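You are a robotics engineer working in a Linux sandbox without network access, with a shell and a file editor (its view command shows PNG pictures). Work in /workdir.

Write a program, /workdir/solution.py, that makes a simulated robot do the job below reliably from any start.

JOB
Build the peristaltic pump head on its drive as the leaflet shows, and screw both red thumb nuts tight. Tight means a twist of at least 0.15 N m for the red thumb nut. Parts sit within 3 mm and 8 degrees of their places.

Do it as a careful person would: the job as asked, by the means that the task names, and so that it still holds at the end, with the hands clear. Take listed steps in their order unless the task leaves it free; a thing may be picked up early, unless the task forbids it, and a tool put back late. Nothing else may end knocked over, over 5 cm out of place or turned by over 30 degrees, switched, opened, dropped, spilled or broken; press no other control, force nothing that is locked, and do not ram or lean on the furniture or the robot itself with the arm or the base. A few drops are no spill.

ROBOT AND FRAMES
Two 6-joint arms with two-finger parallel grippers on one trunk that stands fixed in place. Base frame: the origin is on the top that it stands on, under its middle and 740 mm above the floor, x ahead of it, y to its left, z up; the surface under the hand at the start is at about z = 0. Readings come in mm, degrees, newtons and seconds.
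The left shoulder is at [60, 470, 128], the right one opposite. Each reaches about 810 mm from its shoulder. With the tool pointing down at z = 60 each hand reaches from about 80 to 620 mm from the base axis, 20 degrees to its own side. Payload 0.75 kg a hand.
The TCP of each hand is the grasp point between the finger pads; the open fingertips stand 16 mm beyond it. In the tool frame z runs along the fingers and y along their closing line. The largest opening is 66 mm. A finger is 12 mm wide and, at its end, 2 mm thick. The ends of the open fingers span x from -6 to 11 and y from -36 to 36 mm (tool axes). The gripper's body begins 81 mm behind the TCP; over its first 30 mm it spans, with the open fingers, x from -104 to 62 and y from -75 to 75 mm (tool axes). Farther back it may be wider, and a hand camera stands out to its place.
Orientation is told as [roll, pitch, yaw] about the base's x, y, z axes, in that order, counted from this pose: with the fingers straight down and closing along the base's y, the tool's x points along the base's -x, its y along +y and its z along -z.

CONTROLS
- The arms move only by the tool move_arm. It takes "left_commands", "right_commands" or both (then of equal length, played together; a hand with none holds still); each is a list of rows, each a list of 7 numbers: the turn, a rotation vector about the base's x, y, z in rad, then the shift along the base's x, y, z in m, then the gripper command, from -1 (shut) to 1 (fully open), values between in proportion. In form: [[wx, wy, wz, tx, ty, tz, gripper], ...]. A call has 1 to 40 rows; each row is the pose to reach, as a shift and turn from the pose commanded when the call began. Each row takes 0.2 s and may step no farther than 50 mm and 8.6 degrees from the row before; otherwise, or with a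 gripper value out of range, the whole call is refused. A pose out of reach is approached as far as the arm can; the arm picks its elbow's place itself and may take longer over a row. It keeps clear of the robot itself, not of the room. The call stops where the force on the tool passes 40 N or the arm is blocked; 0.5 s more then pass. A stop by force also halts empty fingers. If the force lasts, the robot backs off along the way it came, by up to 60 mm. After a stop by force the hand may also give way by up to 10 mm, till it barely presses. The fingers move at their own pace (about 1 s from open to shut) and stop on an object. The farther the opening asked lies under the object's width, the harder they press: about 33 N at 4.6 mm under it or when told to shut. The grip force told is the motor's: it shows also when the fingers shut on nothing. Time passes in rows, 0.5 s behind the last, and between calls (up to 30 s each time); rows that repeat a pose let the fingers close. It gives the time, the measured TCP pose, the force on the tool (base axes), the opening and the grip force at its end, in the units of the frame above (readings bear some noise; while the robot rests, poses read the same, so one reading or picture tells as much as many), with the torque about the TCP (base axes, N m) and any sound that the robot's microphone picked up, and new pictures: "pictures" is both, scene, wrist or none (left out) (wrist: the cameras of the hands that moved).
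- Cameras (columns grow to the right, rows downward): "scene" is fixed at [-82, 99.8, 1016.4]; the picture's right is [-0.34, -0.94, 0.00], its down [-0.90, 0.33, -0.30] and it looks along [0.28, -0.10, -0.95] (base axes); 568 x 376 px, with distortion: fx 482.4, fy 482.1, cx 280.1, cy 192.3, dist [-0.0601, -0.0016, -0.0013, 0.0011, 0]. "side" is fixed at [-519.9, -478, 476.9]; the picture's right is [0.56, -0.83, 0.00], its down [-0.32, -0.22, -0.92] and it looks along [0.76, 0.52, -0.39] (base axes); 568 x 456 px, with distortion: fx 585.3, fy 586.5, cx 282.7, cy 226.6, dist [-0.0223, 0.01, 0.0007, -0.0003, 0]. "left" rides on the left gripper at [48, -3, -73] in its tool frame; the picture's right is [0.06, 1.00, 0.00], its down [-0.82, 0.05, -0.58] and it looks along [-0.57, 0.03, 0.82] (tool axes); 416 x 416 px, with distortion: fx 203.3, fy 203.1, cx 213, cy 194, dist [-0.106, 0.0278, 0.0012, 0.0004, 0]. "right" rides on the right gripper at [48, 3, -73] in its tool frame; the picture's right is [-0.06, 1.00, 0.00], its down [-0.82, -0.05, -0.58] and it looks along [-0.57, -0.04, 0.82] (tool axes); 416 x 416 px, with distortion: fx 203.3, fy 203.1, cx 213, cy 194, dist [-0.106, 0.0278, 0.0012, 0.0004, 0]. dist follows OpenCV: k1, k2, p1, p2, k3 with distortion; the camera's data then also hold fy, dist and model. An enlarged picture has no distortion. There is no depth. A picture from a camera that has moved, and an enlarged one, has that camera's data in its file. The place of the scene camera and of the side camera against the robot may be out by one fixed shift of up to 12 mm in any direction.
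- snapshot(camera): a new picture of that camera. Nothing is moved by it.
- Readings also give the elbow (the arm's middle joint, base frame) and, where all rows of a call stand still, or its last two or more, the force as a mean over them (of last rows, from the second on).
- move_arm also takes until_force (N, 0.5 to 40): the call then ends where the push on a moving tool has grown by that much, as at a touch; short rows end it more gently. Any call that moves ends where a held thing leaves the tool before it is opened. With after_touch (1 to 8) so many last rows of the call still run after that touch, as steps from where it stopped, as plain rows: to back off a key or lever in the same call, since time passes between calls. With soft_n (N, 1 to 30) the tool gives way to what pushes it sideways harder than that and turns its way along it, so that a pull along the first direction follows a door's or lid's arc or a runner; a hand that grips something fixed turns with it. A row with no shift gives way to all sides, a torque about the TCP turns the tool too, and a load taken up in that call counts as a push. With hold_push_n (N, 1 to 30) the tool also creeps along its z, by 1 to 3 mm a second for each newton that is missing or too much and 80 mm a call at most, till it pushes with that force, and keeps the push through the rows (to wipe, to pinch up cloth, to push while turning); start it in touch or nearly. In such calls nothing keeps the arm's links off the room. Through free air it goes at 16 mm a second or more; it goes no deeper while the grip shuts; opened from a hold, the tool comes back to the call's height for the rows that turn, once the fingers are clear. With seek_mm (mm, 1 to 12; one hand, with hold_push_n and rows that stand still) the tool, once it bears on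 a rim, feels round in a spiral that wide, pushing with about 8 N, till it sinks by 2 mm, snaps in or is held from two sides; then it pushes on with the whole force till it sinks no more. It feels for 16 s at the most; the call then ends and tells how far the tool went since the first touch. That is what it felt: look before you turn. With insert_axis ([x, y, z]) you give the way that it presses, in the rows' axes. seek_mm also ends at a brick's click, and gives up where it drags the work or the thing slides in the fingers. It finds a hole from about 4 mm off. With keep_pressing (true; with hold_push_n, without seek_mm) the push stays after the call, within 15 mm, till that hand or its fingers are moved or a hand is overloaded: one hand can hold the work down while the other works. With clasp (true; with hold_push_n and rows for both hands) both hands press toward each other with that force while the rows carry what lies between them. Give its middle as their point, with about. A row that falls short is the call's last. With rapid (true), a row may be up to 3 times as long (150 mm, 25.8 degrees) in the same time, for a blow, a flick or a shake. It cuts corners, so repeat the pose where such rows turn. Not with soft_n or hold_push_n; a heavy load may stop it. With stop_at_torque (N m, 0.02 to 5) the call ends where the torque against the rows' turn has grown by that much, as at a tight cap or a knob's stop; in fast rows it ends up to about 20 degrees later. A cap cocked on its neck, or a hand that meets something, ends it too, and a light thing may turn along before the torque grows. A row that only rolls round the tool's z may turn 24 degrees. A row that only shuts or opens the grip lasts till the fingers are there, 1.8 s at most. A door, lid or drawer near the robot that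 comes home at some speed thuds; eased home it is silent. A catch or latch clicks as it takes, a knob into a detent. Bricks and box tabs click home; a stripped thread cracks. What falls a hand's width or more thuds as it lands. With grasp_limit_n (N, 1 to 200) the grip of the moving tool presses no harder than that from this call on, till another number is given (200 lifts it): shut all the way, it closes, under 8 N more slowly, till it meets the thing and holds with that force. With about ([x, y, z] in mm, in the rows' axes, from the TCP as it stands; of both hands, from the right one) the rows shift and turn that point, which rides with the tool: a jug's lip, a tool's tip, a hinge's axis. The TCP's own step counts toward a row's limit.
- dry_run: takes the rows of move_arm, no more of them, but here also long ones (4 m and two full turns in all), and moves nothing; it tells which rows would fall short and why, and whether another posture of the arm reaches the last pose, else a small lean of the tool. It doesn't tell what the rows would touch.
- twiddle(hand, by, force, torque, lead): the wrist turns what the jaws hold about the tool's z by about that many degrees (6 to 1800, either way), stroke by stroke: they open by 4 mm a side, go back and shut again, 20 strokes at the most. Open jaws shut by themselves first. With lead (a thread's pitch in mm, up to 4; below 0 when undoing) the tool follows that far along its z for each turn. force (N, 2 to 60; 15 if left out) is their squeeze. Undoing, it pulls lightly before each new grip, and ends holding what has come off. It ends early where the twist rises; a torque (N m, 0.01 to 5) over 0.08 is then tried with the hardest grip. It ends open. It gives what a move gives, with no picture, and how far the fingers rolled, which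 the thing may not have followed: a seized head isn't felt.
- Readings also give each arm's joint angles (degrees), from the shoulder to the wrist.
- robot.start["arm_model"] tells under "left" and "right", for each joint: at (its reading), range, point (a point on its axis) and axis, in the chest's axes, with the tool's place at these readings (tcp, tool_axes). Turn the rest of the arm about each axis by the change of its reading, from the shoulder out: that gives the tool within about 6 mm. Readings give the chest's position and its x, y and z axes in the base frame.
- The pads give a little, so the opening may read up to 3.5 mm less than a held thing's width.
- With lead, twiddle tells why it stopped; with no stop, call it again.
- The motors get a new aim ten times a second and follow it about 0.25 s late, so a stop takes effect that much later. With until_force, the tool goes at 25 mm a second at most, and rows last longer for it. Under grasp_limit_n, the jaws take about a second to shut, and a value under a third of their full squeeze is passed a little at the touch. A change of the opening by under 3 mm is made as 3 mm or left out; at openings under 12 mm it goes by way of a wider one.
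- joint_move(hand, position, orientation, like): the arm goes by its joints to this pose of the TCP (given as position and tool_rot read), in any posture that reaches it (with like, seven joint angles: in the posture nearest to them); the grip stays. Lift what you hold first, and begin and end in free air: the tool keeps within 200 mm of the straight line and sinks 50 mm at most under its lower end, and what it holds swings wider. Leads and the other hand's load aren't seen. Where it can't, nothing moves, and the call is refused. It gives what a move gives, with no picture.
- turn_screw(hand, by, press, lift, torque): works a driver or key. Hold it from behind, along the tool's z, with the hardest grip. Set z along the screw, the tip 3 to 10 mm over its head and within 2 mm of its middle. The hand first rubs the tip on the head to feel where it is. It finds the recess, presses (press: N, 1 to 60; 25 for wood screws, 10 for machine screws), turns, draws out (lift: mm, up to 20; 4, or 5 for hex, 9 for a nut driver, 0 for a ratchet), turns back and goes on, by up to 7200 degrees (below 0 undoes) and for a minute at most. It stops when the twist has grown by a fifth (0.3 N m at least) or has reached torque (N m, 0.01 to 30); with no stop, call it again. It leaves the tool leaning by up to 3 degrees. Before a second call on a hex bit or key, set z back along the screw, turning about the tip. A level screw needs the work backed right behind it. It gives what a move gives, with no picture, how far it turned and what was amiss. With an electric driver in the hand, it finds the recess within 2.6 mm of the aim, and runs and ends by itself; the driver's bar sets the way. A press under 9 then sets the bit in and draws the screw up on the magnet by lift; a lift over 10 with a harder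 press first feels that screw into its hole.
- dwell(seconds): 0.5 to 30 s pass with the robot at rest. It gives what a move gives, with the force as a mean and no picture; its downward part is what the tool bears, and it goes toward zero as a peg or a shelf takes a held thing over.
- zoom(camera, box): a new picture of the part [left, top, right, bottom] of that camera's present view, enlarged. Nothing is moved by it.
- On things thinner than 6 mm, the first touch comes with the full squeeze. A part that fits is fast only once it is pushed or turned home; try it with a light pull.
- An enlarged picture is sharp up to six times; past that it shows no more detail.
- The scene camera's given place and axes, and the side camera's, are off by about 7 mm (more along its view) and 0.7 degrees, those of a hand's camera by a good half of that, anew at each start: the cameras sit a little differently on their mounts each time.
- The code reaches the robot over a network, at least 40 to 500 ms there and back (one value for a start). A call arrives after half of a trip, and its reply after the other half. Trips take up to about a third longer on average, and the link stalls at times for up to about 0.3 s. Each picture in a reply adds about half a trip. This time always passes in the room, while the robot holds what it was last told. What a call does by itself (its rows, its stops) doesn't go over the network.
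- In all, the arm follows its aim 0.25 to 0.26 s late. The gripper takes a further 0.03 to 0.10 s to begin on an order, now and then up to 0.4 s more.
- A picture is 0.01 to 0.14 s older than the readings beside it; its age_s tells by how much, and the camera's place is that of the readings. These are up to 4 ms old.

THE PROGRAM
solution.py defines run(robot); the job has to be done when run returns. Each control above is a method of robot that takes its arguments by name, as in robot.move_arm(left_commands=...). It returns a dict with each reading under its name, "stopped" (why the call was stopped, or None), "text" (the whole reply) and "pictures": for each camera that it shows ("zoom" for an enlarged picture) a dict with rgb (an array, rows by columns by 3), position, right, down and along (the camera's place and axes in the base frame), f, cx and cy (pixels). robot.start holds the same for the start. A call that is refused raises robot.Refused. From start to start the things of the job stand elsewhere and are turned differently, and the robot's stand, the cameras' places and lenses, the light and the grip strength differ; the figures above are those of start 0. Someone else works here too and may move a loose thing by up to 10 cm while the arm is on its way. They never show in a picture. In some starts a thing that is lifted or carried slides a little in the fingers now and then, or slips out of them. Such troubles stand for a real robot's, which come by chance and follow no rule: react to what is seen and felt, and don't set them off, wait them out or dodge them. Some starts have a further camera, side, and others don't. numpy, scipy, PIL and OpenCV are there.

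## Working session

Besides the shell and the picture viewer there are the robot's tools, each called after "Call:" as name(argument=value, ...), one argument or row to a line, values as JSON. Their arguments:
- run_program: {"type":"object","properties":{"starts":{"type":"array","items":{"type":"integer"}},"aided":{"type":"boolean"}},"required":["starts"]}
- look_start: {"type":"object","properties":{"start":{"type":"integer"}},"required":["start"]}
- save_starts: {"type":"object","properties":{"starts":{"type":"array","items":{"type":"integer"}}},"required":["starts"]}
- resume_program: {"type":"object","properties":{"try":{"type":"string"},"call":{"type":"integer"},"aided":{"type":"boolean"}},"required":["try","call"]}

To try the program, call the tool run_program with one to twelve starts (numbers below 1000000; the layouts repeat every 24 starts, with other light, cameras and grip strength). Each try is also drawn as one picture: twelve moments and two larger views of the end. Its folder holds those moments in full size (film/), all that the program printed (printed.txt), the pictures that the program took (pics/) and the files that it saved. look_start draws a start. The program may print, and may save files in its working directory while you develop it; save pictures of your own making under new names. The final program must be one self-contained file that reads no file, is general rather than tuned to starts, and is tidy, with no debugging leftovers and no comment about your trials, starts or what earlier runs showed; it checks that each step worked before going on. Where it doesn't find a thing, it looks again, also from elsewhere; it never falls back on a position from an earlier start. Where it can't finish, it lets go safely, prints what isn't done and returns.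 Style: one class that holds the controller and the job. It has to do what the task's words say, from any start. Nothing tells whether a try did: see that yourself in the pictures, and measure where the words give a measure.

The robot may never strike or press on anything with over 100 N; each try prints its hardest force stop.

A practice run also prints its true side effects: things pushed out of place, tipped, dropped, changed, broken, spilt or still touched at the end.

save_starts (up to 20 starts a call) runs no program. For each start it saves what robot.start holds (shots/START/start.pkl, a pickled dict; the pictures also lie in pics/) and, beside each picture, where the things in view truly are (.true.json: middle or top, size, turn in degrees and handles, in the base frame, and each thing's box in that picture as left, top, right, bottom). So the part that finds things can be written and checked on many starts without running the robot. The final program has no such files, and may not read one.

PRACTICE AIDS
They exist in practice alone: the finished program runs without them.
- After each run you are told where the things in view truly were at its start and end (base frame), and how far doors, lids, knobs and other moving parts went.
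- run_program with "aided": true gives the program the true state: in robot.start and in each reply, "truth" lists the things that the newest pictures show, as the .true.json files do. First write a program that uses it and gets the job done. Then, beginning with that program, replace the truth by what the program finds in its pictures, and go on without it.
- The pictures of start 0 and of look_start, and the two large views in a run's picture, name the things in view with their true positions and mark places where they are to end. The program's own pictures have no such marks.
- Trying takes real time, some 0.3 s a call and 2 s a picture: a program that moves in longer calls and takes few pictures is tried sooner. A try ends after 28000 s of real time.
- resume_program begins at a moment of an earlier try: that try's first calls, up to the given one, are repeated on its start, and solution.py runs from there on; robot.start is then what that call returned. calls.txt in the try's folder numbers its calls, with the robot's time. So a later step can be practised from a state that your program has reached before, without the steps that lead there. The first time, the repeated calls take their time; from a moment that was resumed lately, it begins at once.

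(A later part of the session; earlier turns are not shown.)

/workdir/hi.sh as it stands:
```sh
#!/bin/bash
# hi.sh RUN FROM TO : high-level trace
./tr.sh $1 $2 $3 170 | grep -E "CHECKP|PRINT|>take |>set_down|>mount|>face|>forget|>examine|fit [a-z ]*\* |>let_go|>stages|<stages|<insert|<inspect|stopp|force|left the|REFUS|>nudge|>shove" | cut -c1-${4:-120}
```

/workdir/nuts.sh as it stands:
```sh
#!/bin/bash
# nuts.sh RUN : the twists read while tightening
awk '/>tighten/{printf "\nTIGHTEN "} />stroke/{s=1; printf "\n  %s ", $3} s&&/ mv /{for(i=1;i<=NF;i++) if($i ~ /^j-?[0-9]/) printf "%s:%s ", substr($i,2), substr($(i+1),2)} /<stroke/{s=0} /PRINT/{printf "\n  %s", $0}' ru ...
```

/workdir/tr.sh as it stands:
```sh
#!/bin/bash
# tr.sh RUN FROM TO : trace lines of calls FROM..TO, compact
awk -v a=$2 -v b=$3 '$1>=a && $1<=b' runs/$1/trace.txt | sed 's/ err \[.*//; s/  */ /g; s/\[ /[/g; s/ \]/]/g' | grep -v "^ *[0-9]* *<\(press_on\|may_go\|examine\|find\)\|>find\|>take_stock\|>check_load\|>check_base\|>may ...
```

```bash
cd /workdir && ./tr.sh 043_start292 28 200 200 | cut -c1-190 | head -170; ./nuts.sh 043_start292; ls runs/043_start292
```

```text
 28 mv 2 went [-0.5 0.7 -1.8] off [-0.5 0.7 -0.8 0.3 0.2 0.5] F [-0.1 3.8 9.7] w 18.7 j152 M0.00 0.2 
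 28 <start_nut True
 28 >let_go L 12.0
 29 mv 1 went [0.3 -0.6 -0.9] off [0.3 -0.6 -0.9 -0.1 -0.1 -0.6] F [0.6 1.6 1.4] w 32.8 j152 M-0.03 
 30 mv 2 went [-0.2 -0.9 10.2] off [-0.2 -0.9 -1.8 -0.2 0. -0.2] F [-0.2 0.2 -4.4] w 32.8 j152 M0.04 
 30 <let_go nut[272.3 82.6 107.8]
 30 >inspect L nut[272.3 82.6 107.8] drive with cassette[273.2 82.2 0.2] [[0. 0. 102.9]]
 30 >seated L nut[272.3 82.6 107.8] [272.7 82.2 103.1] 12.8
 31 fit nut 0.91/142 at [273. 82.2 108.7] yaw -118.6 tilt 1.2 d [0.3 -0. 5.6 -0.7 -0.6 -0.]
 31 fit nut 0.89/139 at [273.3 82.1 109.1] yaw -118.6 tilt 1.4 d [0.6 -0.1 1. -0.7 -1. -0.]
 31 fit nut 0.88/137 at [273.5 82. 109.4] yaw -118.5 tilt 1.7 d [0.8 -0.2 -3.7 -0.6 -1.3 -0.]
 31 fit nut 0.24/37 at [272. 82.8 116.5] yaw -118.5 tilt 0.9 d [-0.7 0.6 -1.6 -0.5 -0.5 -0.]
 31 <seated True
 31 <inspect True
 31 >accept nut[273. 82.2 108.7]
 31 CHECKPOINT 368
 31 >tighten nut[273. 82.2 108.7]
 32 mv 2 went [-0.4 0.2 12.1] off [-0.4 0.2 -0.6 0. -0. 0.] F [0.1 0.4 -3.9] w 32.8 j152 M0.01 
 32 >travel L [273. 82.2 150.7] 32.4
 33 mv 1 went [0.5 0.5 3.4] off [-0.2 -0.7 0.8 0.2 0.1 -0.] F [4.7 -9.3 2.4] w 32.8 j152 M0.02 
 34 fit drive with cassette 0.76/448 at [272.1 82.3 -0.1] yaw 1.1 tilt 0.3 d [-1.1 0.2 -0.2 0.1 0.6 -0.3]
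 34 >run_down L nut[273. 82.2 108.5] 102.8
 34 >grip_nut L nut[273. 82.2 108.5] -157.8
 35 mv 2 went [1.1 0.5 4.9] off [1.1 0.5 3. -0.1 -0.2 -0.5] F [1.1 -3.6 -2.7] w 32.8 j-157 M0.02 0.5 
 36 fit nut 0.90/140 at [272.8 82.3 108.8] yaw -118.9 tilt 1.0 d [-0.1 0.1 0.3 -0.2 -0. -0.]
 36 >settle L [272.7 83.5 129.3] 0.9
 37 mv 4 went [0.3 1.5 -25.9] off [1.4 0. 1.3 -0.1 0. 0.3] F [1.2 -1.5 3.] w 32.8 j-157 M-0.02 
 38 mv 1 went [-0.4 0.9 -2.2] off [1. 1. -0.9 -0. 0. 0.3] F [1.9 -1.9 2.7] w 32.8 j-157 M0.02 
 39 mv 1 went [-1.4 -0.5 -0.2] off [-0.3 0.4 -1. 0.1 0.1 0.1] F [-0.5 1.8 -0.7] w 32.8 j-157 M-0.01 
 40 mv 1 went [0.3 -0. 0.] off [0.3 -0. 0. 0. -0.1 -0.2] F [1.1 1.9 1.6] w 19.1 j-157 M0.05 
 40 >stroke L nut[272.8 82.3 108.8] 152.2 102.8
 41 mv 1 went [0.2 0. -0.1] off [0.2 0. -0.1 -0.1 0. 0.6] F [1. 3. 1.1] w 19.1 j-148 M0.02 
 42 mv 2 went [-1.3 -0.8 -1.] off [-1.3 -0.8 0. 0.2 -0.1 0.] F [-0.7 2.5 7.2] w 19.1 j152 M0.03 0.2 
 42 <stroke []
 43 mv 1 went [-0. -0.4 -0.2] off [-0. -0.4 -0.2 -0.2 0. -0.3] F [0.4 -0.8 4.7] w 32.0 j152 M0.02 
 43 >grip_nut L nut[272.8 82.3 107.9] -157.8
 44 mv 2 went [-0.1 0.4 1.3] off [-0.1 0.4 -0.6 0.2 0.1 -0.7] F [-2.5 3.6 -1.4] w 32.0 j-157 M0.00 0.5 
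 45 fit nut 0.96/149 at [272.8 82.5 107.9] yaw 0.0 tilt 0.3 d [-0.1 0.2 -0. -0.3 -0.1 0.]
 45 >settle L [272.7 83.7 128.4] 0.9
 46 mv 1 went [1.2 -0.3 0.2] off [0.1 -0.9 0.1 -0.2 0. 0.4] F [2.9 -6.1 1.6] w 32.0 j-157 M-0.01 
 47 mv 1 went [0.6 0.8 -0.1] off [0.7 -0.1 -0. 0.1 -0.1 0.2] F [3.9 -6. -0.6] w 32.0 j-157 M0.06 
 48 mv 1 went [-0.6 0.6 -0.6] off [-0.6 0.6 -0.6 -0. 0.2 -0.] F [5. -9.4 0.4] w 18.7 j-157 M0.01 
 48 >stroke L nut[272.8 82.5 107.9] 152.2 102.8
 49 mv 1 went [0.3 -0. 0.] off [0.3 -0. 0. -0. -0.1 0.3] F [4.3 -6.7 0.3] w 18.7 j-147 M0.01 
 50 mv 2 went [-1.5 -1.1 -0.8] off [-1.5 -1.1 0.1 -0.2 -0. 0.3] F [1.8 -2.2 0.7] w 18.7 j152 M0.06 0.2 
 50 <stroke []
 51 mv 1 went [0.6 0.9 -0.3] off [0.6 0.9 -0.3 0.1 -0.2 -0.5] F [3.2 -5.6 1.2] w 32.8 j152 M-0.02 
 51 >grip_nut L nut[272.8 82.5 107.] -157.8
 52 mv 2 went [-0.1 0. 4.6] off [-0.1 0. 2.6 -0.2 0. -0.7] F [1.6 -2.7 -1.8] w 32.8 j-157 M0.00 0.5 
 53 fit nut 0.94/147 at [272.6 82.3 107.1] yaw 0.0 tilt 0.3 d [-0.2 -0.2 0.1 -0.3 -0. 0.]
 53 >settle L [272.5 83.5 127.6] 0.9
 54 mv 1 went [0.4 0.5 -3.6] off [0. 1. -0.1 0.1 -0. 0.7] F [-0.3 -1.4 2.4] w 32.8 j-158 M0.04 
 55 mv 1 went [-1.1 -1.4 -0.6] off [-1.1 -0.4 -0.6 -0.1 -0.1 0.] F [-2.1 5. -0.8] w 32.8 j-157 M0.02 
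 56 mv 1 went [-0.1 0.5 -0.5] off [-1.2 0.1 -1.1 0.2 0.2 0.1] F [-4.4 7.1 -2.4] w 32.8 j-157 M0.01 
 57 mv 1 went [0.9 0.1 0.2] off [-0.3 0.3 -0.9 0. 0.1 0.2] F [-2.4 4. -1.8] w 32.8 j-157 M0.06 
 58 mv 1 went [0.5 0.3 -0.2] off [0.5 0.3 -0.2 0.1 0. 0.] F [-4.1 7.5 -0.2] w 18.7 j-157 M0.03 
 58 >stroke L nut[272.6 82.3 107.1] 152.2 102.8
 59 mv 1 went [0.2 -0. 0.] off [0.2 -0. 0. -0. -0.1 0.4] F [-3. 6.4 -0.5] w 18.7 j-148 M0.08 
 60 mv 2 went [-1.2 -0.9 -1.] off [-1.2 -0.9 -0. 0. 0.1 0.] F [-1.8 1.3 10.1] w 18.7 j152 M0.04 0.2 
 60 <stroke []
 61 mv 1 went [1.2 -0. -0.1] off [1.2 -0. -0.1 -0. -0.2 -0.1] F [0.7 -1.7 2.9] w 32.8 j152 M0.02 
 61 >grip_nut L nut[272.6 82.3 106.3] -157.8
 62 mv 2 went [1.7 0.3 3.5] off [1.7 0.3 1.5 0. 0.1 -0.5] F [-1.3 2.1 -1.6] w 32.8 j-157 M-0.02 0.5 
 63 fit nut 0.91/142 at [272.9 82.3 106.4] yaw 0.0 tilt 0.2 d [0.2 0. 0.2 -0.2 -0. 0.]
 63 >settle L [272.7 83.5 126.9] 0.9
 64 mv 1 went [-0.6 -0.1 -2.6] off [1.2 -0.1 -0.7 -0.2 -0.2 0.4] F [3.6 -5.2 1.1] w 32.8 j-157 M-0.02 
 65 mv 1 went [-2. 0.6 0.1] off [-0.8 0.5 -0.5 0.2 0. 0.2] F [0.4 -2.4 -1.9] w 32.8 j-157 M0.02 
 66 mv 1 went [0.3 -1. 0.4] off [-0.6 -0.5 -0.1 -0.1 0.1 0.2] F [0.4 -1.3 -1.7] w 32.8 j-157 M-0.03 
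 67 mv 1 went [0.7 0.4 0.1] off [0.7 0.4 0.1 0. -0. 0.1] F [-1.3 1.1 -4.1] w 18.7 j-157 M-0.02 
 67 >stroke L nut[272.9 82.3 106.4] 152.2 102.8
 68 mv 1 went [0.1 -0. 0.] off [0.1 -0. 0. -0. -0. 0.2] F [2. -3.1 -4.1] w 18.7 j-148 M0.07 
 69 mv 2 went [-0.9 -0.6 -0.8] off [-0.9 -0.6 0.2 -0.3 0.1 0.7] F [1.4 -3.4 -0.3] w 18.7 j152 M0.04 0.2 
 69 <stroke []
 70 mv 1 went [0.9 1. 0.1] off [0.9 1. 0.1 0.2 -0.2 -0.7] F [0.6 -1.1 -1.8] w 32.0 j152 M0.04 
 70 >grip_nut L nut[272.9 82.3 105.6] -157.8
 71 mv 2 went [0.4 -0.4 3.4] off [0.4 -0.4 1.5 -0.1 -0.1 -0.8] F [2.5 -4. -1.8] w 32.0 j-157 M-0.01 0.5 
 72 fit nut 0.92/143 at [273. 82. 105.5] yaw 0.0 tilt 0.2 d [0.2 -0.3 -0.1 -0.2 -0. 0.]
 72 >settle L [272.9 83.2 126.] 0.9
 73 mv 1 went [-0.4 -0.3 -1.3] off [0.1 -0.3 2.2 0. -0.2 0.3] F [1.4 -0.6 2.9] w 32.0 j-157 M-0.04 
 74 mv 1 went [-0.1 -0. -4.7] off [-0. -0.3 -2.5 0.3 0.3 0.4] F [-1.1 0.1 0.9] w 32.0 j-157 M-0.01 
 75 mv 1 went [-0.2 0.7 1.9] off [-0.3 0.5 -0.5 0.2 -0.1 -0.] F [1.1 -1.9 -2.7] w 32.0 j-157 M-0.02 
 76 mv 1 went [0.2 0.3 0.3] off [0.2 0.3 0.3 0. -0.1 -0.2] F [2.9 -4.2 -5.2] w 19.1 j-157 M0.01 
 76 >stroke L nut[273. 82. 105.5] 152.2 102.8
 77 mv 1 went [0.2 -0. 0.] off [0.2 -0. 0. 0. -0. 0.7] F [4.4 -4.7 -0.4] w 19.1 j-148 M0.00 
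 78 mv 2 went [-1.4 -1.1 -0.8] off [-1.4 -1.1 0.2 -0.4 0. 0.2] F [1.9 -2.8 0.2] w 19.1 j152 M0.04 0.2 
 78 <stroke []
 79 mv 1 went [0.8 0.6 0.1] off [0.8 0.6 0.1 0.1 -0.2 -0.7] F [1.6 -4.8 0.2] w 32.0 j153 M0.05 
 79 >grip_nut L nut[273. 82. 104.6] -157.8
 80 mv 2 went [-0.4 -0.5 4.2] off [-0.4 -0.5 2.2 -0.2 0.1 -0.8] F [2.2 -3.8 -0.4] w 32.0 j-157 M0.01 0.5 
 81 fit nut 0.95/148 at [272.7 82.3 104.6] yaw 0.0 tilt 0.3 d [-0.3 0.3 -0. -0.3 -0.1 0.]
 81 >settle L [272.6 83.5 125.1] 0.9
 82 mv 1 went [-0. 1.1 -5.3] off [-0.6 0.5 -1.4 -0. 0. 0.2] F [-2.3 2.5 0.3] w 32.0 j-157 M0.02 
 83 mv 1 went [0.9 0.2 -0.3] off [0.9 0.2 -0.3 0. 0. 0.1] F [1.8 -2.2 8.2] w 18.7 j-157 M0.02 
 83 >stroke L nut[272.7 82.3 104.6] 152.2 102.8
 84 mv 1 went [0.3 -0. -0.] off [0.3 -0. -0. -0.1 -0. 0.8] F [-0.3 2.7 0.1] w 18.7 j-148 M0.04 
 85 mv 2 went [-2. -1.5 -1.1] off [-2. -1.5 -0.1 -0.2 0.1 -0.1] F [-0.8 0.8 8.2] w 18.7 j135 M0.01 0.2 
 86 mv 1 went [0.2 0.5 -0.1] off [0.2 0.5 -0.1 0.1 0. 0.2] F [-1.1 2.8 8.7] w 18.7 j152 M0.04 
 86 <stroke []
 87 mv 1 went [0.6 0.6 -2.1] off [0.6 0.6 -2.1 0.3 0.1 -0.3] F [-2.2 3.4 -0.1] w 32.8 j152 M0.05 
 87 >grip_nut L nut[272.7 82.3 103.8] -157.8
 88 mv 2 went [1. 0.4 2.6] off [1. 0.4 0.6 0.1 0.1 -0.7] F [1.4 -0.1 -0.7] w 32.8 j-157 M-0.04 0.5 
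 89 fit nut 0.94/147 at [272.8 82.3 103.6] yaw 0.0 tilt 0.3 d [0.1 0. -0.2 -0.3 -0.1 0.]
 89 >settle L [272.7 83.5 124.1] 0.9
 90 mv 1 went [-0.1 -0.2 0.2] off [-0.1 -0.2 0.2 -0. -0. 0.7] F [-1. -0.6 -0.6] w 18.7 j-158 M-0.02 
 90 >stroke L nut[272.8 82.3 103.6] 152.2 102.8
 91 mv 1 went [0.2 -0. 0.] off [0.2 -0. 0. 0.1 -0.1 0.6] F [1.9 -2.6 0.1] w 18.7 j-148 M0.05 
 92 mv 1 went [0.6 -0.2 -0.1] off [0.6 -0.2 -0.1 -0.1 -0. 0.3] F [3.2 -4.4 -0.1] w 18.7 j-127 M0.01 
 93 mv 1 went [0.5 -0.4 -0.] off [0.5 -0.4 -0. -0.1 -0.1 0.5] F [2.6 -2.9 -0.8] w 18.7 j-105 M0.02 
 94 mv 1 went [0.4 -0.3 0.2] off [0.4 -0.3 0.2 -0.1 -0.1 0.3] F [1.1 -3.1 -3.4] w 18.7 j-83 M0.04 
 95 mv 1 went [0.2 -0.8 -0.4] off [0.2 -0.8 -0.4 -0.1 -0.1 0.] F [3.6 -5.1 -0.1] w 18.7 j-61 M0.04 
 96 mv 1 went [-0.3 -0.5 0.] off [-0.3 -0.5 0. -0. -0.1 0.6] F [0.6 -2.1 0.5] w 18.7 j-40 M0.12 
 97 mv 1 went [-0.9 0.2 -0.] off [-0.9 0.2 -0. 0. 0.1 0.5] F [-0.5 -0.7 0.1] w 18.7 j-19 M0.20 
 98 mv 1 went [-0.1 -0. 0.1] off [-0.1 -0. 0.1 0. -0. 0.2] F [-0.8 0.4 -0.2] w 18.7 j-13 M0.29 
 99 mv 1 went [-0.1 0. -0.] off [-0.1 0. -0. -0.1 0.1 0.2] F [0.2 -3.3 -0.2] w 18.7 j-7 M0.28 
 99 <stroke [0.2 0.2 0.2]
100 mv 1 went [0.4 0.4 -0.3] off [0.4 0.4 -0.3 0.2 -0.1 -1.3] F [1.8 -2.4 -0.6] w 32.8 j-6 M0.01 
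100 <run_down [0.2 0.2 0.2]
101 mv 3 went [-0.9 2. 19.1] off [-0.9 2. -1.4 0.4 0.2 -0.4] F [-0.5 1.1 -4.5] w 32.8 j-5 M-0.01 
101 >travel L [272.8 82.3 145.2] 32.4
102 mv 1 went [-1. -0.4 3.2] off [-1. 1.6 -0.2 0.3 0.1 -0.3] F [-3.6 4.8 -2.9] w 32.8 j-5 M0.03 
103 fit drive with cassette 0.81/481 at [273.2 82.6 -0.4] yaw 1.4 tilt 0.2 d [1.1 0.3 -0.3 -0. -0.5 0.2]
103 >seated L nut[273. 82.6 102.9] [272.8 82.5 102.5] 0.0
104 fit nut 0.85/132 at [272.8 83.1 103.3] yaw 1.4 tilt 1.3 d [0. 0.7 0.8 1.2 0.1 0.]
104 fit nut 0.83/129 at [272.7 83.3 103.7] yaw 1.4 tilt 1.1 d [-0.1 0.8 -3.8 1. -0. 0.]
104 <seated True
104 CHECKPOINT 441
104 >fit_part nut
104 >fetch nut []
104 >go_over L [130 280.0] 300 -90.0
104 >travel L [130. 280. 300.] 66.0
105 mv 11 went [-140.8 197.1 155.9] off [1.1 1.1 0.9 -0.3 -0.2 -0.7] F [0.8 -2.8 -1.7] w 65.9 j21 M0.03 
106 >go_over L [170 70.0] 300 -90.0
106 >travel L [170. 70. 300.] 66.0
107 mv 6 went [36.6 -212.7 -1.2] off [-2.3 -1.6 -0.3 0. -0.1 -0.4] F [-2.4 9.1 -7.4] w 65.9 j15 M-0.07 
108 >go_over R [130 -280.0] 300 90.0
108 >travel R [130. -280. 300.] 66.0
108 >park L
108 >travel L [200. 360. 300.] 66.0
109 mv 9 went [32.4 291.3 0.7] off [0.1 -0.3 0.4 -0. 0.1 -0.1] F [2.7 -3.7 3.5] w 65.9 j7 M-0.01 
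110 mv 7 went [-66.5 80.3 -8.2] off [3.1 3. -6.8 -1.2 0.4 -0.1] F [-0.2 -2.4 -2.4] w 65.9 j-16 M-0.02 
111 >go_over R [170 -70.0] 300 90.0
111 >travel R [170. -70. 300.] 66.0
112 mv 6 went [40. 210.2 -0.1] off [3.1 3.2 -7. -0.9 0.1 -0.4] F [-2.7 -8.8 -6.] w 65.9 j-11 M0.04 
113 >go_over R [240 -100.0] 240 -0.0
113 >travel R [240. -100. 240.] 66.0
114 mv 13 went [67.1 -30.6 -55.1] off [0.2 2.6 -2. 0. 0.7 0.2] F [4.3 8.9 3.4] w 65.9 j68 M0.06 
115 >go_over R [200 -0.0] 240 45.0
115 >travel R [200. -0. 240.] 66.0
116 mv 7 went [-39.2 96.9 0.4] off [1. -0.5 -1.6 -0.2 0.6 -0.] F [-1.8 -12. -6.] w 65.9 j33 M-0.03 
117 >go_over R [230 -260.0] 240 -0.0
117 >travel R [230. -260. 240.] 66.0
118 mv 8 went [32.5 -260.5 1.9] off [3.6 -0.9 0.3 0.1 0.1 -0.2] F [3.5 5.2 2.8] w 65.9 j55 M-0.02 
119 >go_over R [120 -180.0] 240 -170.0
119 >travel R [120. -180. 240.] 66.0
120 mv 28 went [-113.5 81.8 -1.3] off [0.1 0.9 -1. -0.1 -0.4 0.] F [-0.6 -5.7 -4.2] w 65.9 j-107 M-0.03 
121 >go_over R [200 -150.0] 240 -90.0
121 >travel R [200. -150. 240.] 66.0
123 mv 41 went [79.5 28.7 0.1] off [-0.4 -0.4 -0.9 -0.1 0.1 -0.1] F [-2. -2.6 -0.2] w 65.9 j161 M-0.03 
124 >go_over R [60 -200.0] 240 130.0
124 >travel R [60. -200. 240.] 66.0
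125 mv 32 went [-138.2 -50.3 1.8] off [1.4 -0.7 0.9 -0.2 -0.1 -0.3] F [0.5 5.9 3.4] w 65.9 j-36 M-0.01 
126 >go_over R [330 -330.0] 240 -20.0
126 >travel R [330. -330. 240.] 66.0
127 mv 22 went [268.2 -130.5 -1.3] off [-0.4 -1.2 -0.3 0.3 0. 0.2] F [-5.9 -3. -4.] w 65.9 j51 M0.00 
128 >go_over R [0 -260.0] 240 -150.0
128 >travel R [0. -260. 240.] 66.0
129 mv 33 went [-329. 72.3 -1.1] off [0.6 1.1 -1.5 -0.2 -0.1 -0.2] F [1.1 -4.4 -2.8] w 65.9 j-100 M0.01 
130 >go_over L [240 100.0] 240 0.0
130 >travel L [240. 100. 240.] 66.0
130 >park R

TIGHTEN 
  L -148:.02 152:.03 
  L -147:.01 152:.06 
  L -148:.08 152:.04 
  L -148:.07 152:.04 
  L -148:.00 152:.04 
  L -148:.04 135:.01 152:.04 
  L -148:.05 -127:.01 -105:.02 -83:.04 -61:.04 -40:.12 -19:.20 -13:.29 -7:.28 
  159  PRINT Gave up: no nut is to be seen that a hand can take. Not done: nut.
  160 PRINT done 8

calls.txt
ckpt_337.pkl
ckpt_368.pkl
ckpt_441.pkl
film
film.png
log.pkl
pics
printed.txt
solution.py
state.pkl
trace.txt
```

```bash
cd /workdir && ./hi.sh 040_start292 300 345; ./tr.sh 040_start292 335 339 | head -20; cat devtail.py | head -120; sed -n 280,405p src/m_control.py
```

```text
301 fit cassette* 1.00/57 at [-60.4 -0.1 17.3] yaw 84.4 tilt 174.5 d [-0.5 -0. -5.5 -0.1 -4.7 0.1]
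313 <insert True
313 >let_go L 45.0
316 <inspect True
316 CHECKPOINT 316
316 >take nut[154.7 198.6 -0.5] .
317 >examine L nut[154.7 198.6 -0.5]
318 fit nut* 0.91/142 at [155. 197.9 -0.3] yaw 0.0 tilt 1.2 d [0.4 -0.7 0.2 1.2 -0.2 0.]
326 >mount L drive with cassette[273.2 82.7 0.1] [[0. 0. 102.9] [0. 64. 92.]]
334 >let_go L 12.0
337 <inspect True
337 CHECKPOINT 337
335 mv 1 went [-0.3 -0.2 -3.1] off [-0.3 -0.2 -3.1 0.4 0.2 -0.8] F [-1.3 1.5 1.4] w 32.8 j152 M-0.01 
336 mv 2 went [0.3 -0. 11.1] off [0.3 -0. -0.9 -0.1 0. 0.] F [0.5 1.1 -4.5] w 32.8 j152 M-0.01 
336 <let_go nut[271.7 146.2 97.3]
336 >inspect L nut[271.7 146.2 97.3] drive with cassette[273.6 81.9 0.8] [[0. 0. 102.9] [0. 64. 92.]]
336 >seated L nut[271.7 146.2 97.3] [271.5 146. 92.7] 10.2
337 fit nut 0.92/144 at [271.6 146. 97.3] yaw -133.5 tilt 1.3 d [0.1 0. 4.6 -0.8 -0.7 -0.]
337 fit nut 0.90/141 at [271.8 145.9 97.6] yaw -133.5 tilt 1.5 d [0.2 -0.1 -0.2 -0.8 -0.9 -0.]
337 fit nut 0.89/139 at [271.9 145.8 97.8] yaw -133.5 tilt 1.6 d [0.4 -0.1 -4.9 -0.8 -1.1 -0.]
337 fit nut 0.21/32 at [270.4 146.6 105.6] yaw -133.5 tilt 1.2 d [-1.1 0.6 -2.2 -0.8 -0.7 -0.]
337 <seated True
337 <inspect True
337 >accept nut[271.6 146. 97.3]
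337 CHECKPOINT 337
337 >tighten nut[271.6 146. 97.3]
338 mv 2 went [1.3 -0.8 11.1] off [1.3 -0.8 -0.1 -0.1 0. 0.1] F [-1.2 -0.5 -4.9] w 32.8 j152 M0.03 
338 >travel L [271.6 146. 139.3] 32.4
339 mv 1 went [-1.7 -0. 2.1] off [-0.3 -0.5 -0. -0.1 -0.2 0.] F [0.9 0.8 -3.6] w 32.8 j151 M0.01 
import pickle, time, traceback, functools
class Logged:
    def __init__(s, robot):
        s._r = robot; s.start = robot.start; s.Refused = robot.Refused; s.log = [dict(call='start', r=robot.start)]; s.n = 0; s.lines = []; s.depth = 0
    def __getattr__(s, name):
        f = getattr(s._r, name)
        def g(**k):
            s.n += 1
            try: r = f(**k)
            except s.Refused as e:
                s.log.append(dict(call=name, n=s.n, k=k, refused=str(e))); s.say('REFUSED', name, str(e)[:200]); raise
            s.log.append(dict(call=name, n=s.n, k=k, r=r))
            if name not in ('move_arm', 'zoom', 'snapshot', 'dry_run'): s.say(name, k, r['text'][:0], r.get('stopped'))
            return r
        return g
    def say(s, *a): s.lines.append('%3d ' % s.n + ' ' * s.depth + ' '.join(str(x) for x in a))
    def note(s, tag, **k): s.log.append(dict(call='note', n=s.n, tag=tag, **k))
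    def save(s):
        pickle.dump(s.log, open('log.pkl', 'wb')); open('trace.txt', 'w').write('\n'.join(s.lines) + '\n')
R = None
np.set_printoptions(precision=1, suppress=True, linewidth=200)
DEG = np.array([1, 1, 1] + [57.3] * 3)
def brief(x):
    if isinstance(x, SimpleNamespace):
        if hasattr(x, 'shoulder'): return x.name[0].upper()
        if hasattr(x, 'count'): return 'fit %.2f/%d' % (x.share, x.count)
        if hasattr(x, 'kind'): return '%s%s' % (x.kind, x.pose[:3, 3])
        if hasattr(x, 'style'): return 'grip%s/%d' % (x.style, x.yaw)
        return '.'
    if isinstance(x, np.ndarray): return str(x[:3, 3]) if x.shape == (4, 4) else str(x) if x.size < 7 else '.'
    if isinstance(x, float): return '%.1f' % x
    if isinstance(x, (list, tuple)): return '[%s]' % ' '.join(brief(y) for y in x) if len(x) < 4 else '[%d]' % len(x)
    if isinstance(x, dict): return '.'
    return str(x)
def traced(name, f):
    @functools.wraps(f)
    def g(self, *a, **k):
        R.say('>' + name, *[brief(x) for x in a]); R.depth += 1
        try: r = f(self, *a, **k)
        finally: R.depth -= 1
        if r is not None: R.say('<' + name, brief(r))
        return r
    return g
def instrument():
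    global fit_shape, best_fit, calibrate, fit_near
    quiet = {'refresh', 'heard', 'others', 'screens', 'slide', 'seen_by', 'look', 'zoom', 'loose', 'move', 'steer', 'set_jaws', 'move_drive', 'roll', 'wanted', 'approach', 'note', 'is_mounted', 'bare_places'}
    for n, f in list(vars(PumpBuilder).items()):
        if callable(f) and n[0] != '_' and n not in quiet: setattr(PumpBuilder, n, traced(n, f))
    fp = PumpBuilder.fit_part
    def fit_part(self, kind): checkpoint(self); return fp(self, kind)
    PumpBuilder.fit_part = fit_part
    so = PumpBuilder.tighten
    def tighten(self, nut): checkpoint(self); return so(self, nut)
    PumpBuilder.tighten = tighten
    mv = PumpBuilder.steer
    def steer(self, arm, st, opening=None, hold=1, **o):
        p0 = true_pose(arm); r = mv(self, arm, st, opening, hold, **o); p = true_pose(arm)
        R.say('mv', len(st), 'went', gap(p0, p)[:3], 'off', gap(true_pose(arm, st[-1]), p) * DEG, 'F', arm.force, 'w', arm.opening, 'j%.0f M%.2f' % (roll_of(arm), arm.twist), *o.values(), (r or '')[13:70])
        return r
    PumpBuilder.steer = steer
    state = dict(inside=0); fs, bf, cb = fit_shape, best_fit, calibrate
    def rec(kind, guess, view, r, t0, a=()):
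        R.say('fit', kind, '%.2f/%d' % (r.share, r.count), 'at', r.pose[:3, 3], 'yaw %.1f tilt %.1f' % (yaw_of(r.pose), tilt_of(r.pose)), 'd', gap(guess, r.pose) * DEG, 'err', np.array2string(r.error, precision=2), '%.1fs' % (time.process_time() - t0))
        m = r.match
        if m: R.note('fit', kind=kind, rgb=view.rgb.astype(np.uint8), px=project(view, carry(r.pose, m.points)), good=(np.abs(misses(m, r.pose)) < m.slack) & (m.weight > .25), share=r.share, pose=r.pose, guess=guess,
                     view={k: v for k, v in vars(view).items() if k in ('pose', 'focal', 'centre', 'dist', 'opening', 'tool', 'screens')}, args=a)
    def fit_shape(shape, guess, view, *a):
        t0 = time.process_time(); r = fs(shape, guess, view, *a)
        if not state['inside']: rec(([k for k, v in SHAPES.items() if v is shape] + ['fingers'])[0], guess, view, r, t0, a)
        return r
    def best_fit(kind, guesses, view, *a):
        t0 = time.process_time(); state['inside'] += 1
        try: r = bf(kind, guesses, view, *a)
        finally: state['inside'] -= 1
        rec(kind + '*', guesses[0], view, r, t0, a); return r
    fn = fit_near
    def fit_near(shape, guess, view, *a):
        t0 = time.process_time(); state['inside'] += 1
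        try: r = fn(shape, guess, view, *a)
        finally: state['inside'] -= 1
        rec([k for k, v in SHAPES.items() if v is shape][0], guess, view, r, t0, a); return r
    def calibrate(arms, sightings):
        d = cb(arms, sightings)
        R.say('cal', d[:2, 3], '%.1f' % yaw_of(d), *[gap(d, true_pose(s.arm, s.joints) @ s.in_tool) * DEG for s in sightings[-3:]]); return d
    globals().update(fit_shape=fit_shape, best_fit=best_fit, calibrate=calibrate, fit_near=fit_near)
def checkpoint(B, extra=None):
    R.say('CHECKPOINT', R.n + BASE_CALL); pickle.dump(({k: v for k, v in vars(B).items() if k != 'robot'}, extra), open('ckpt_%d.pkl' % (R.n + BASE_CALL), 'wb'))
def restore(B, path):
    global BASE_CALL
    d, extra = pickle.load(open(path, 'rb')); vars(B).update(d); BASE_CALL = int(path.split('_')[-1][:-4])
    for t in B.things + B.mounted + [a.load for a in B.arms if a.load]: t.shape = SHAPES[t.kind]; vars(t).setdefault('strikes', 0)
    for a in B.arms: vars(a).setdefault('barred', [])
    return extra
BASE_CALL = 0
def run(robot):
    global R
    R = Logged(robot); instrument(); B = PumpBuilder.__new__(PumpBuilder) if 'RESUME' in globals() else PumpBuilder(R); B.robot = R
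    import builtins; globals()['print'] = lambda *a: (R.say('PRINT', *a), R.lines.count('') < 6 and (R.lines.append(''), builtins.print(*[str(x)[:70] for x in a])))
    try: dev(B)
    except Exception: R.say(traceback.format_exc()); print(traceback.format_exc()[-200:])
    finally:
        R.say('cpu %.0f' % time.process_time()); R.save()
        pickle.dump({k: v for k, v in vars(B).items() if k != 'robot'}, open('state.pkl', 'wb'))
def dev(B):
    B.work(); import builtins; builtins.print('done', B.done)
            if agreement > LIKELY:
                self.note("cassette", raised(pose, floor))
        for colour in filter(self.wanted, ("blue", "red", "light")):
            patches = [(rays(view, [pixel])[0, 2], view, pixel) for view in views for pixel in blobs(view, colour, floor)]
            for _, view, pixel in sorted(patches, key=lambda patch: patch[0]):
                place, screens = on_level(view, [pixel], floor + PATCHES[colour][0]), self.screens(*self.loose(*COLOUR))
                twins = [thing for thing in self.things if COLOUR.get(thing.kind) == colour
                         and np.linalg.norm(middle_of(thing) - place) < thing.shape.radius + 2 * thing.doubt]
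                if not twins and floor_under(place[0], self.things) > floor - 4 \
                        and not screened(place, view.pose[:3, 3], screens + view.screens[2:])[0]:
                    fit = recognise(view, self.wanted(colour), pixel, screens, floor)
                    if fit and (fit.share > SURE or colour != "light" or not floor) and not self.is_mounted(fit.kind, fit.pose):
                        self.note(fit.kind, fit.pose)

    def review(self, arm, point, *spared):
        """Bring what lies round a point up to date."""
        view = self.look(arm)
        for thing in self.others(*spared, *self.mounted):
            if thing.shape.edges and thing is not self.drive \
                    and distance(thing.shape.solids, carry(inverse(thing.pose), point)) < 70:
                self.refresh(thing, view, 1.5)
        self.take_stock([view])

    def examine(self, arm, part):
        """Look at a loose part from close by and bring its pose up to date; forget it if it isn't there."""
        view = self.zoom(arm, middle_of(part), part.shape.radius + 14 + 3 * part.doubt)
        screens = [(thing.shape, thing.pose, 0.5) for thing in self.others(part) if not thing.loose]
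        upright = tilt_of(part.pose) < 5
        guess = frame(about_z(yaw_of(part.pose)), part.pose[:3, 3]) if upright else part.pose
        spread = (8, 8, 4, 1.5, 1.5, 8) if upright else (8, 8, 4, 6, 6, 8)
        spins = (0, 6, -6) if part.kind == "cassette" else (0,)
        guesses = [frame(None, shift) @ guess @ frame(about_z(spin)) for shift in (2 + part.doubt) * AROUND for spin in spins]
        fit = best_fit(part.kind, guesses, view, 5 + 0.6 * part.doubt, spread, screens)
        kinds = self.wanted(COLOUR.get(part.kind))
        if kinds and not (upright and fit.share > (SURE if len(kinds) == 1 else 0.88) and filled(view, part.kind, fit.pose) > 0.6):
            floor = floor_under(middle_of(part), self.things)
            near = [pixel for pixel in blobs(view, COLOUR[part.kind], floor)
                    if np.linalg.norm(on_level(view, [pixel], middle_of(part)[2]) - middle_of(part)) < 35]
            other = recognise(view, kinds, near[0], screens, floor) if near else None
            if other and other.merit > merit(fit):
                fit, part.kind, part.shape = other, other.kind, SHAPES[other.kind]
        if part.kind == "nut":
            fit = either_way_up(fit, view, screens)
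        if fit.share < LIKELY or self.is_mounted(part.kind, fit.pose):
            self.phantoms.append(middle_of(part))
            self.forget(part)
            return False
        part.pose, part.doubt = likewise(part, fit.pose), 0.0
        return True

    def find(self, kind):
        """The likeliest loose part of a kind; if none is known, the hands go looking for one."""
        def known():
            return [part for part in self.loose(kind) if part.strikes < 6]

        if not known() and kind in self.last_seen:
            self.take_stock([self.look(self.face(self.last_seen.pop(kind) * [1, 1, 0], 240))])
        for part in self.loose(*self.wanted(COLOUR.get(kind))):
            if not known() and part.doubt:
                self.examine(self.face(middle_of(part), 90), part)
        for lookouts, height in ((LOOKOUTS[:2], 300), (LOOKOUTS[2:], 240)):
            for arm in sorted(self.arms, key=lambda arm: arm is not self.at_work):
                for x, y, yaw in lookouts:
                    if not known():
                        self.go_over(arm, (x, y * arm.side), height, yaw * arm.side)
                        self.take_stock([self.look(arm)])
        for height, thing in product((170, 250), self.others()):
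            if not known() and (thing is self.drive or thing.kind == "rest"):
                view = self.zoom(self.face(middle_of(thing), height), middle_of(thing), 110)
                for floor in TOPS:
                    self.take_stock([view], floor)
        if not known():
            raise LookupError("no %s is to be seen that a hand can take" % kind)
        return min(known(), key=lambda part: (part.strikes // 2, part.pose[2, 3] < DECK / 2, tilt_of(part.pose) > 45,
                                              np.linalg.norm(middle_of(part) - middle_of(self.drive))))

    def check_load(self, arm):
        """See how the held part sits in the fingers."""
        part = arm.load
        view = self.zoom(arm, carry(true_pose(arm) @ part.in_tool, part.shape.middle), part.shape.radius + 10)
        view.pose, view.screens = arm.mount, [(finger, np.eye(4), margin) for finger, _, margin in view.screens[:2]]
        fit = fit_held(part, view)
        if fit.share > LIKELY:
            part.in_tool = fit.pose

    def move_drive(self, pose):
        shift = pose @ inverse(self.drive.pose)
        for thing in [self.drive, *self.mounted]:
            thing.pose = shift @ thing.pose

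    def check_base(self, arm, base):
        """See where the drive, with all that is on it, is from here; and the rotor, if that is the base."""
        view = self.zoom(arm, carry(self.drive.pose, [0, 14, DECK]), 90)
        fit = fit_near(self.drive.shape, self.drive.pose, view, (5, 2.5, 1, 0.6), (3, 3, 1.5, 0.6, 0.6, 2),
                       self.screens(self.drive))
        if fit.share < 0.42:
            arm = self.face(self.drive.pose[:3, 3], 270)
            seen = self.sight_drive(arm, self.look(arm))
            if seen:
                self.move_drive(true_pose(arm) @ seen.in_tool)
            raise RuntimeError("the drive had to be looked for anew")
        self.move_drive(fit.pose)
        if base is not self.drive:
            fit = fit_shape(base.shape, base.pose, self.zoom(arm, middle_of(base), 42), (2, 1, 0.6),
                            (1, 1, 0.5, 0.5, 0.5, 2), self.screens(base))
            if fit.share > LIKELY and fit.count > 60:
                base.pose = fit.pose

    # -------- handling parts

    def bare_places(self, part):
        """Poses in which a part may stand at free spots of the table."""
        return [lying_at(part.shape, about_z(yaw), spot)
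                for spot in free_spots(self.table, part.shape.radius, self.arms, self.others(part))
                for yaw in range(0, SYMMETRY[part.kind], 30)]

    def stages(self, part, seats):
        """Places on the table for a part on its way to one of the seats, each with the cost of going on from there."""
        def costed(place, goals, square=False):
            way = best_transfer(self.arms, new_thing(part.kind, place), goals, self.others(part), square)
            return DETOUR + way.cost, place

        stages = [costed(place, seats, part.kind == "nut") for place in self.bare_places(part)]
        if part.kind in ("roller", "nut") and tilt_of(part.pose) > 45:
            stages += [costed(lying_at(part.shape, about_z(yaw) @ turn([0, -np.pi / 2, 0]), place[:3, 3]), [(cost, place)])
                       for cost, place in stages[7:] for yaw in range(0, 360, 30)]
```

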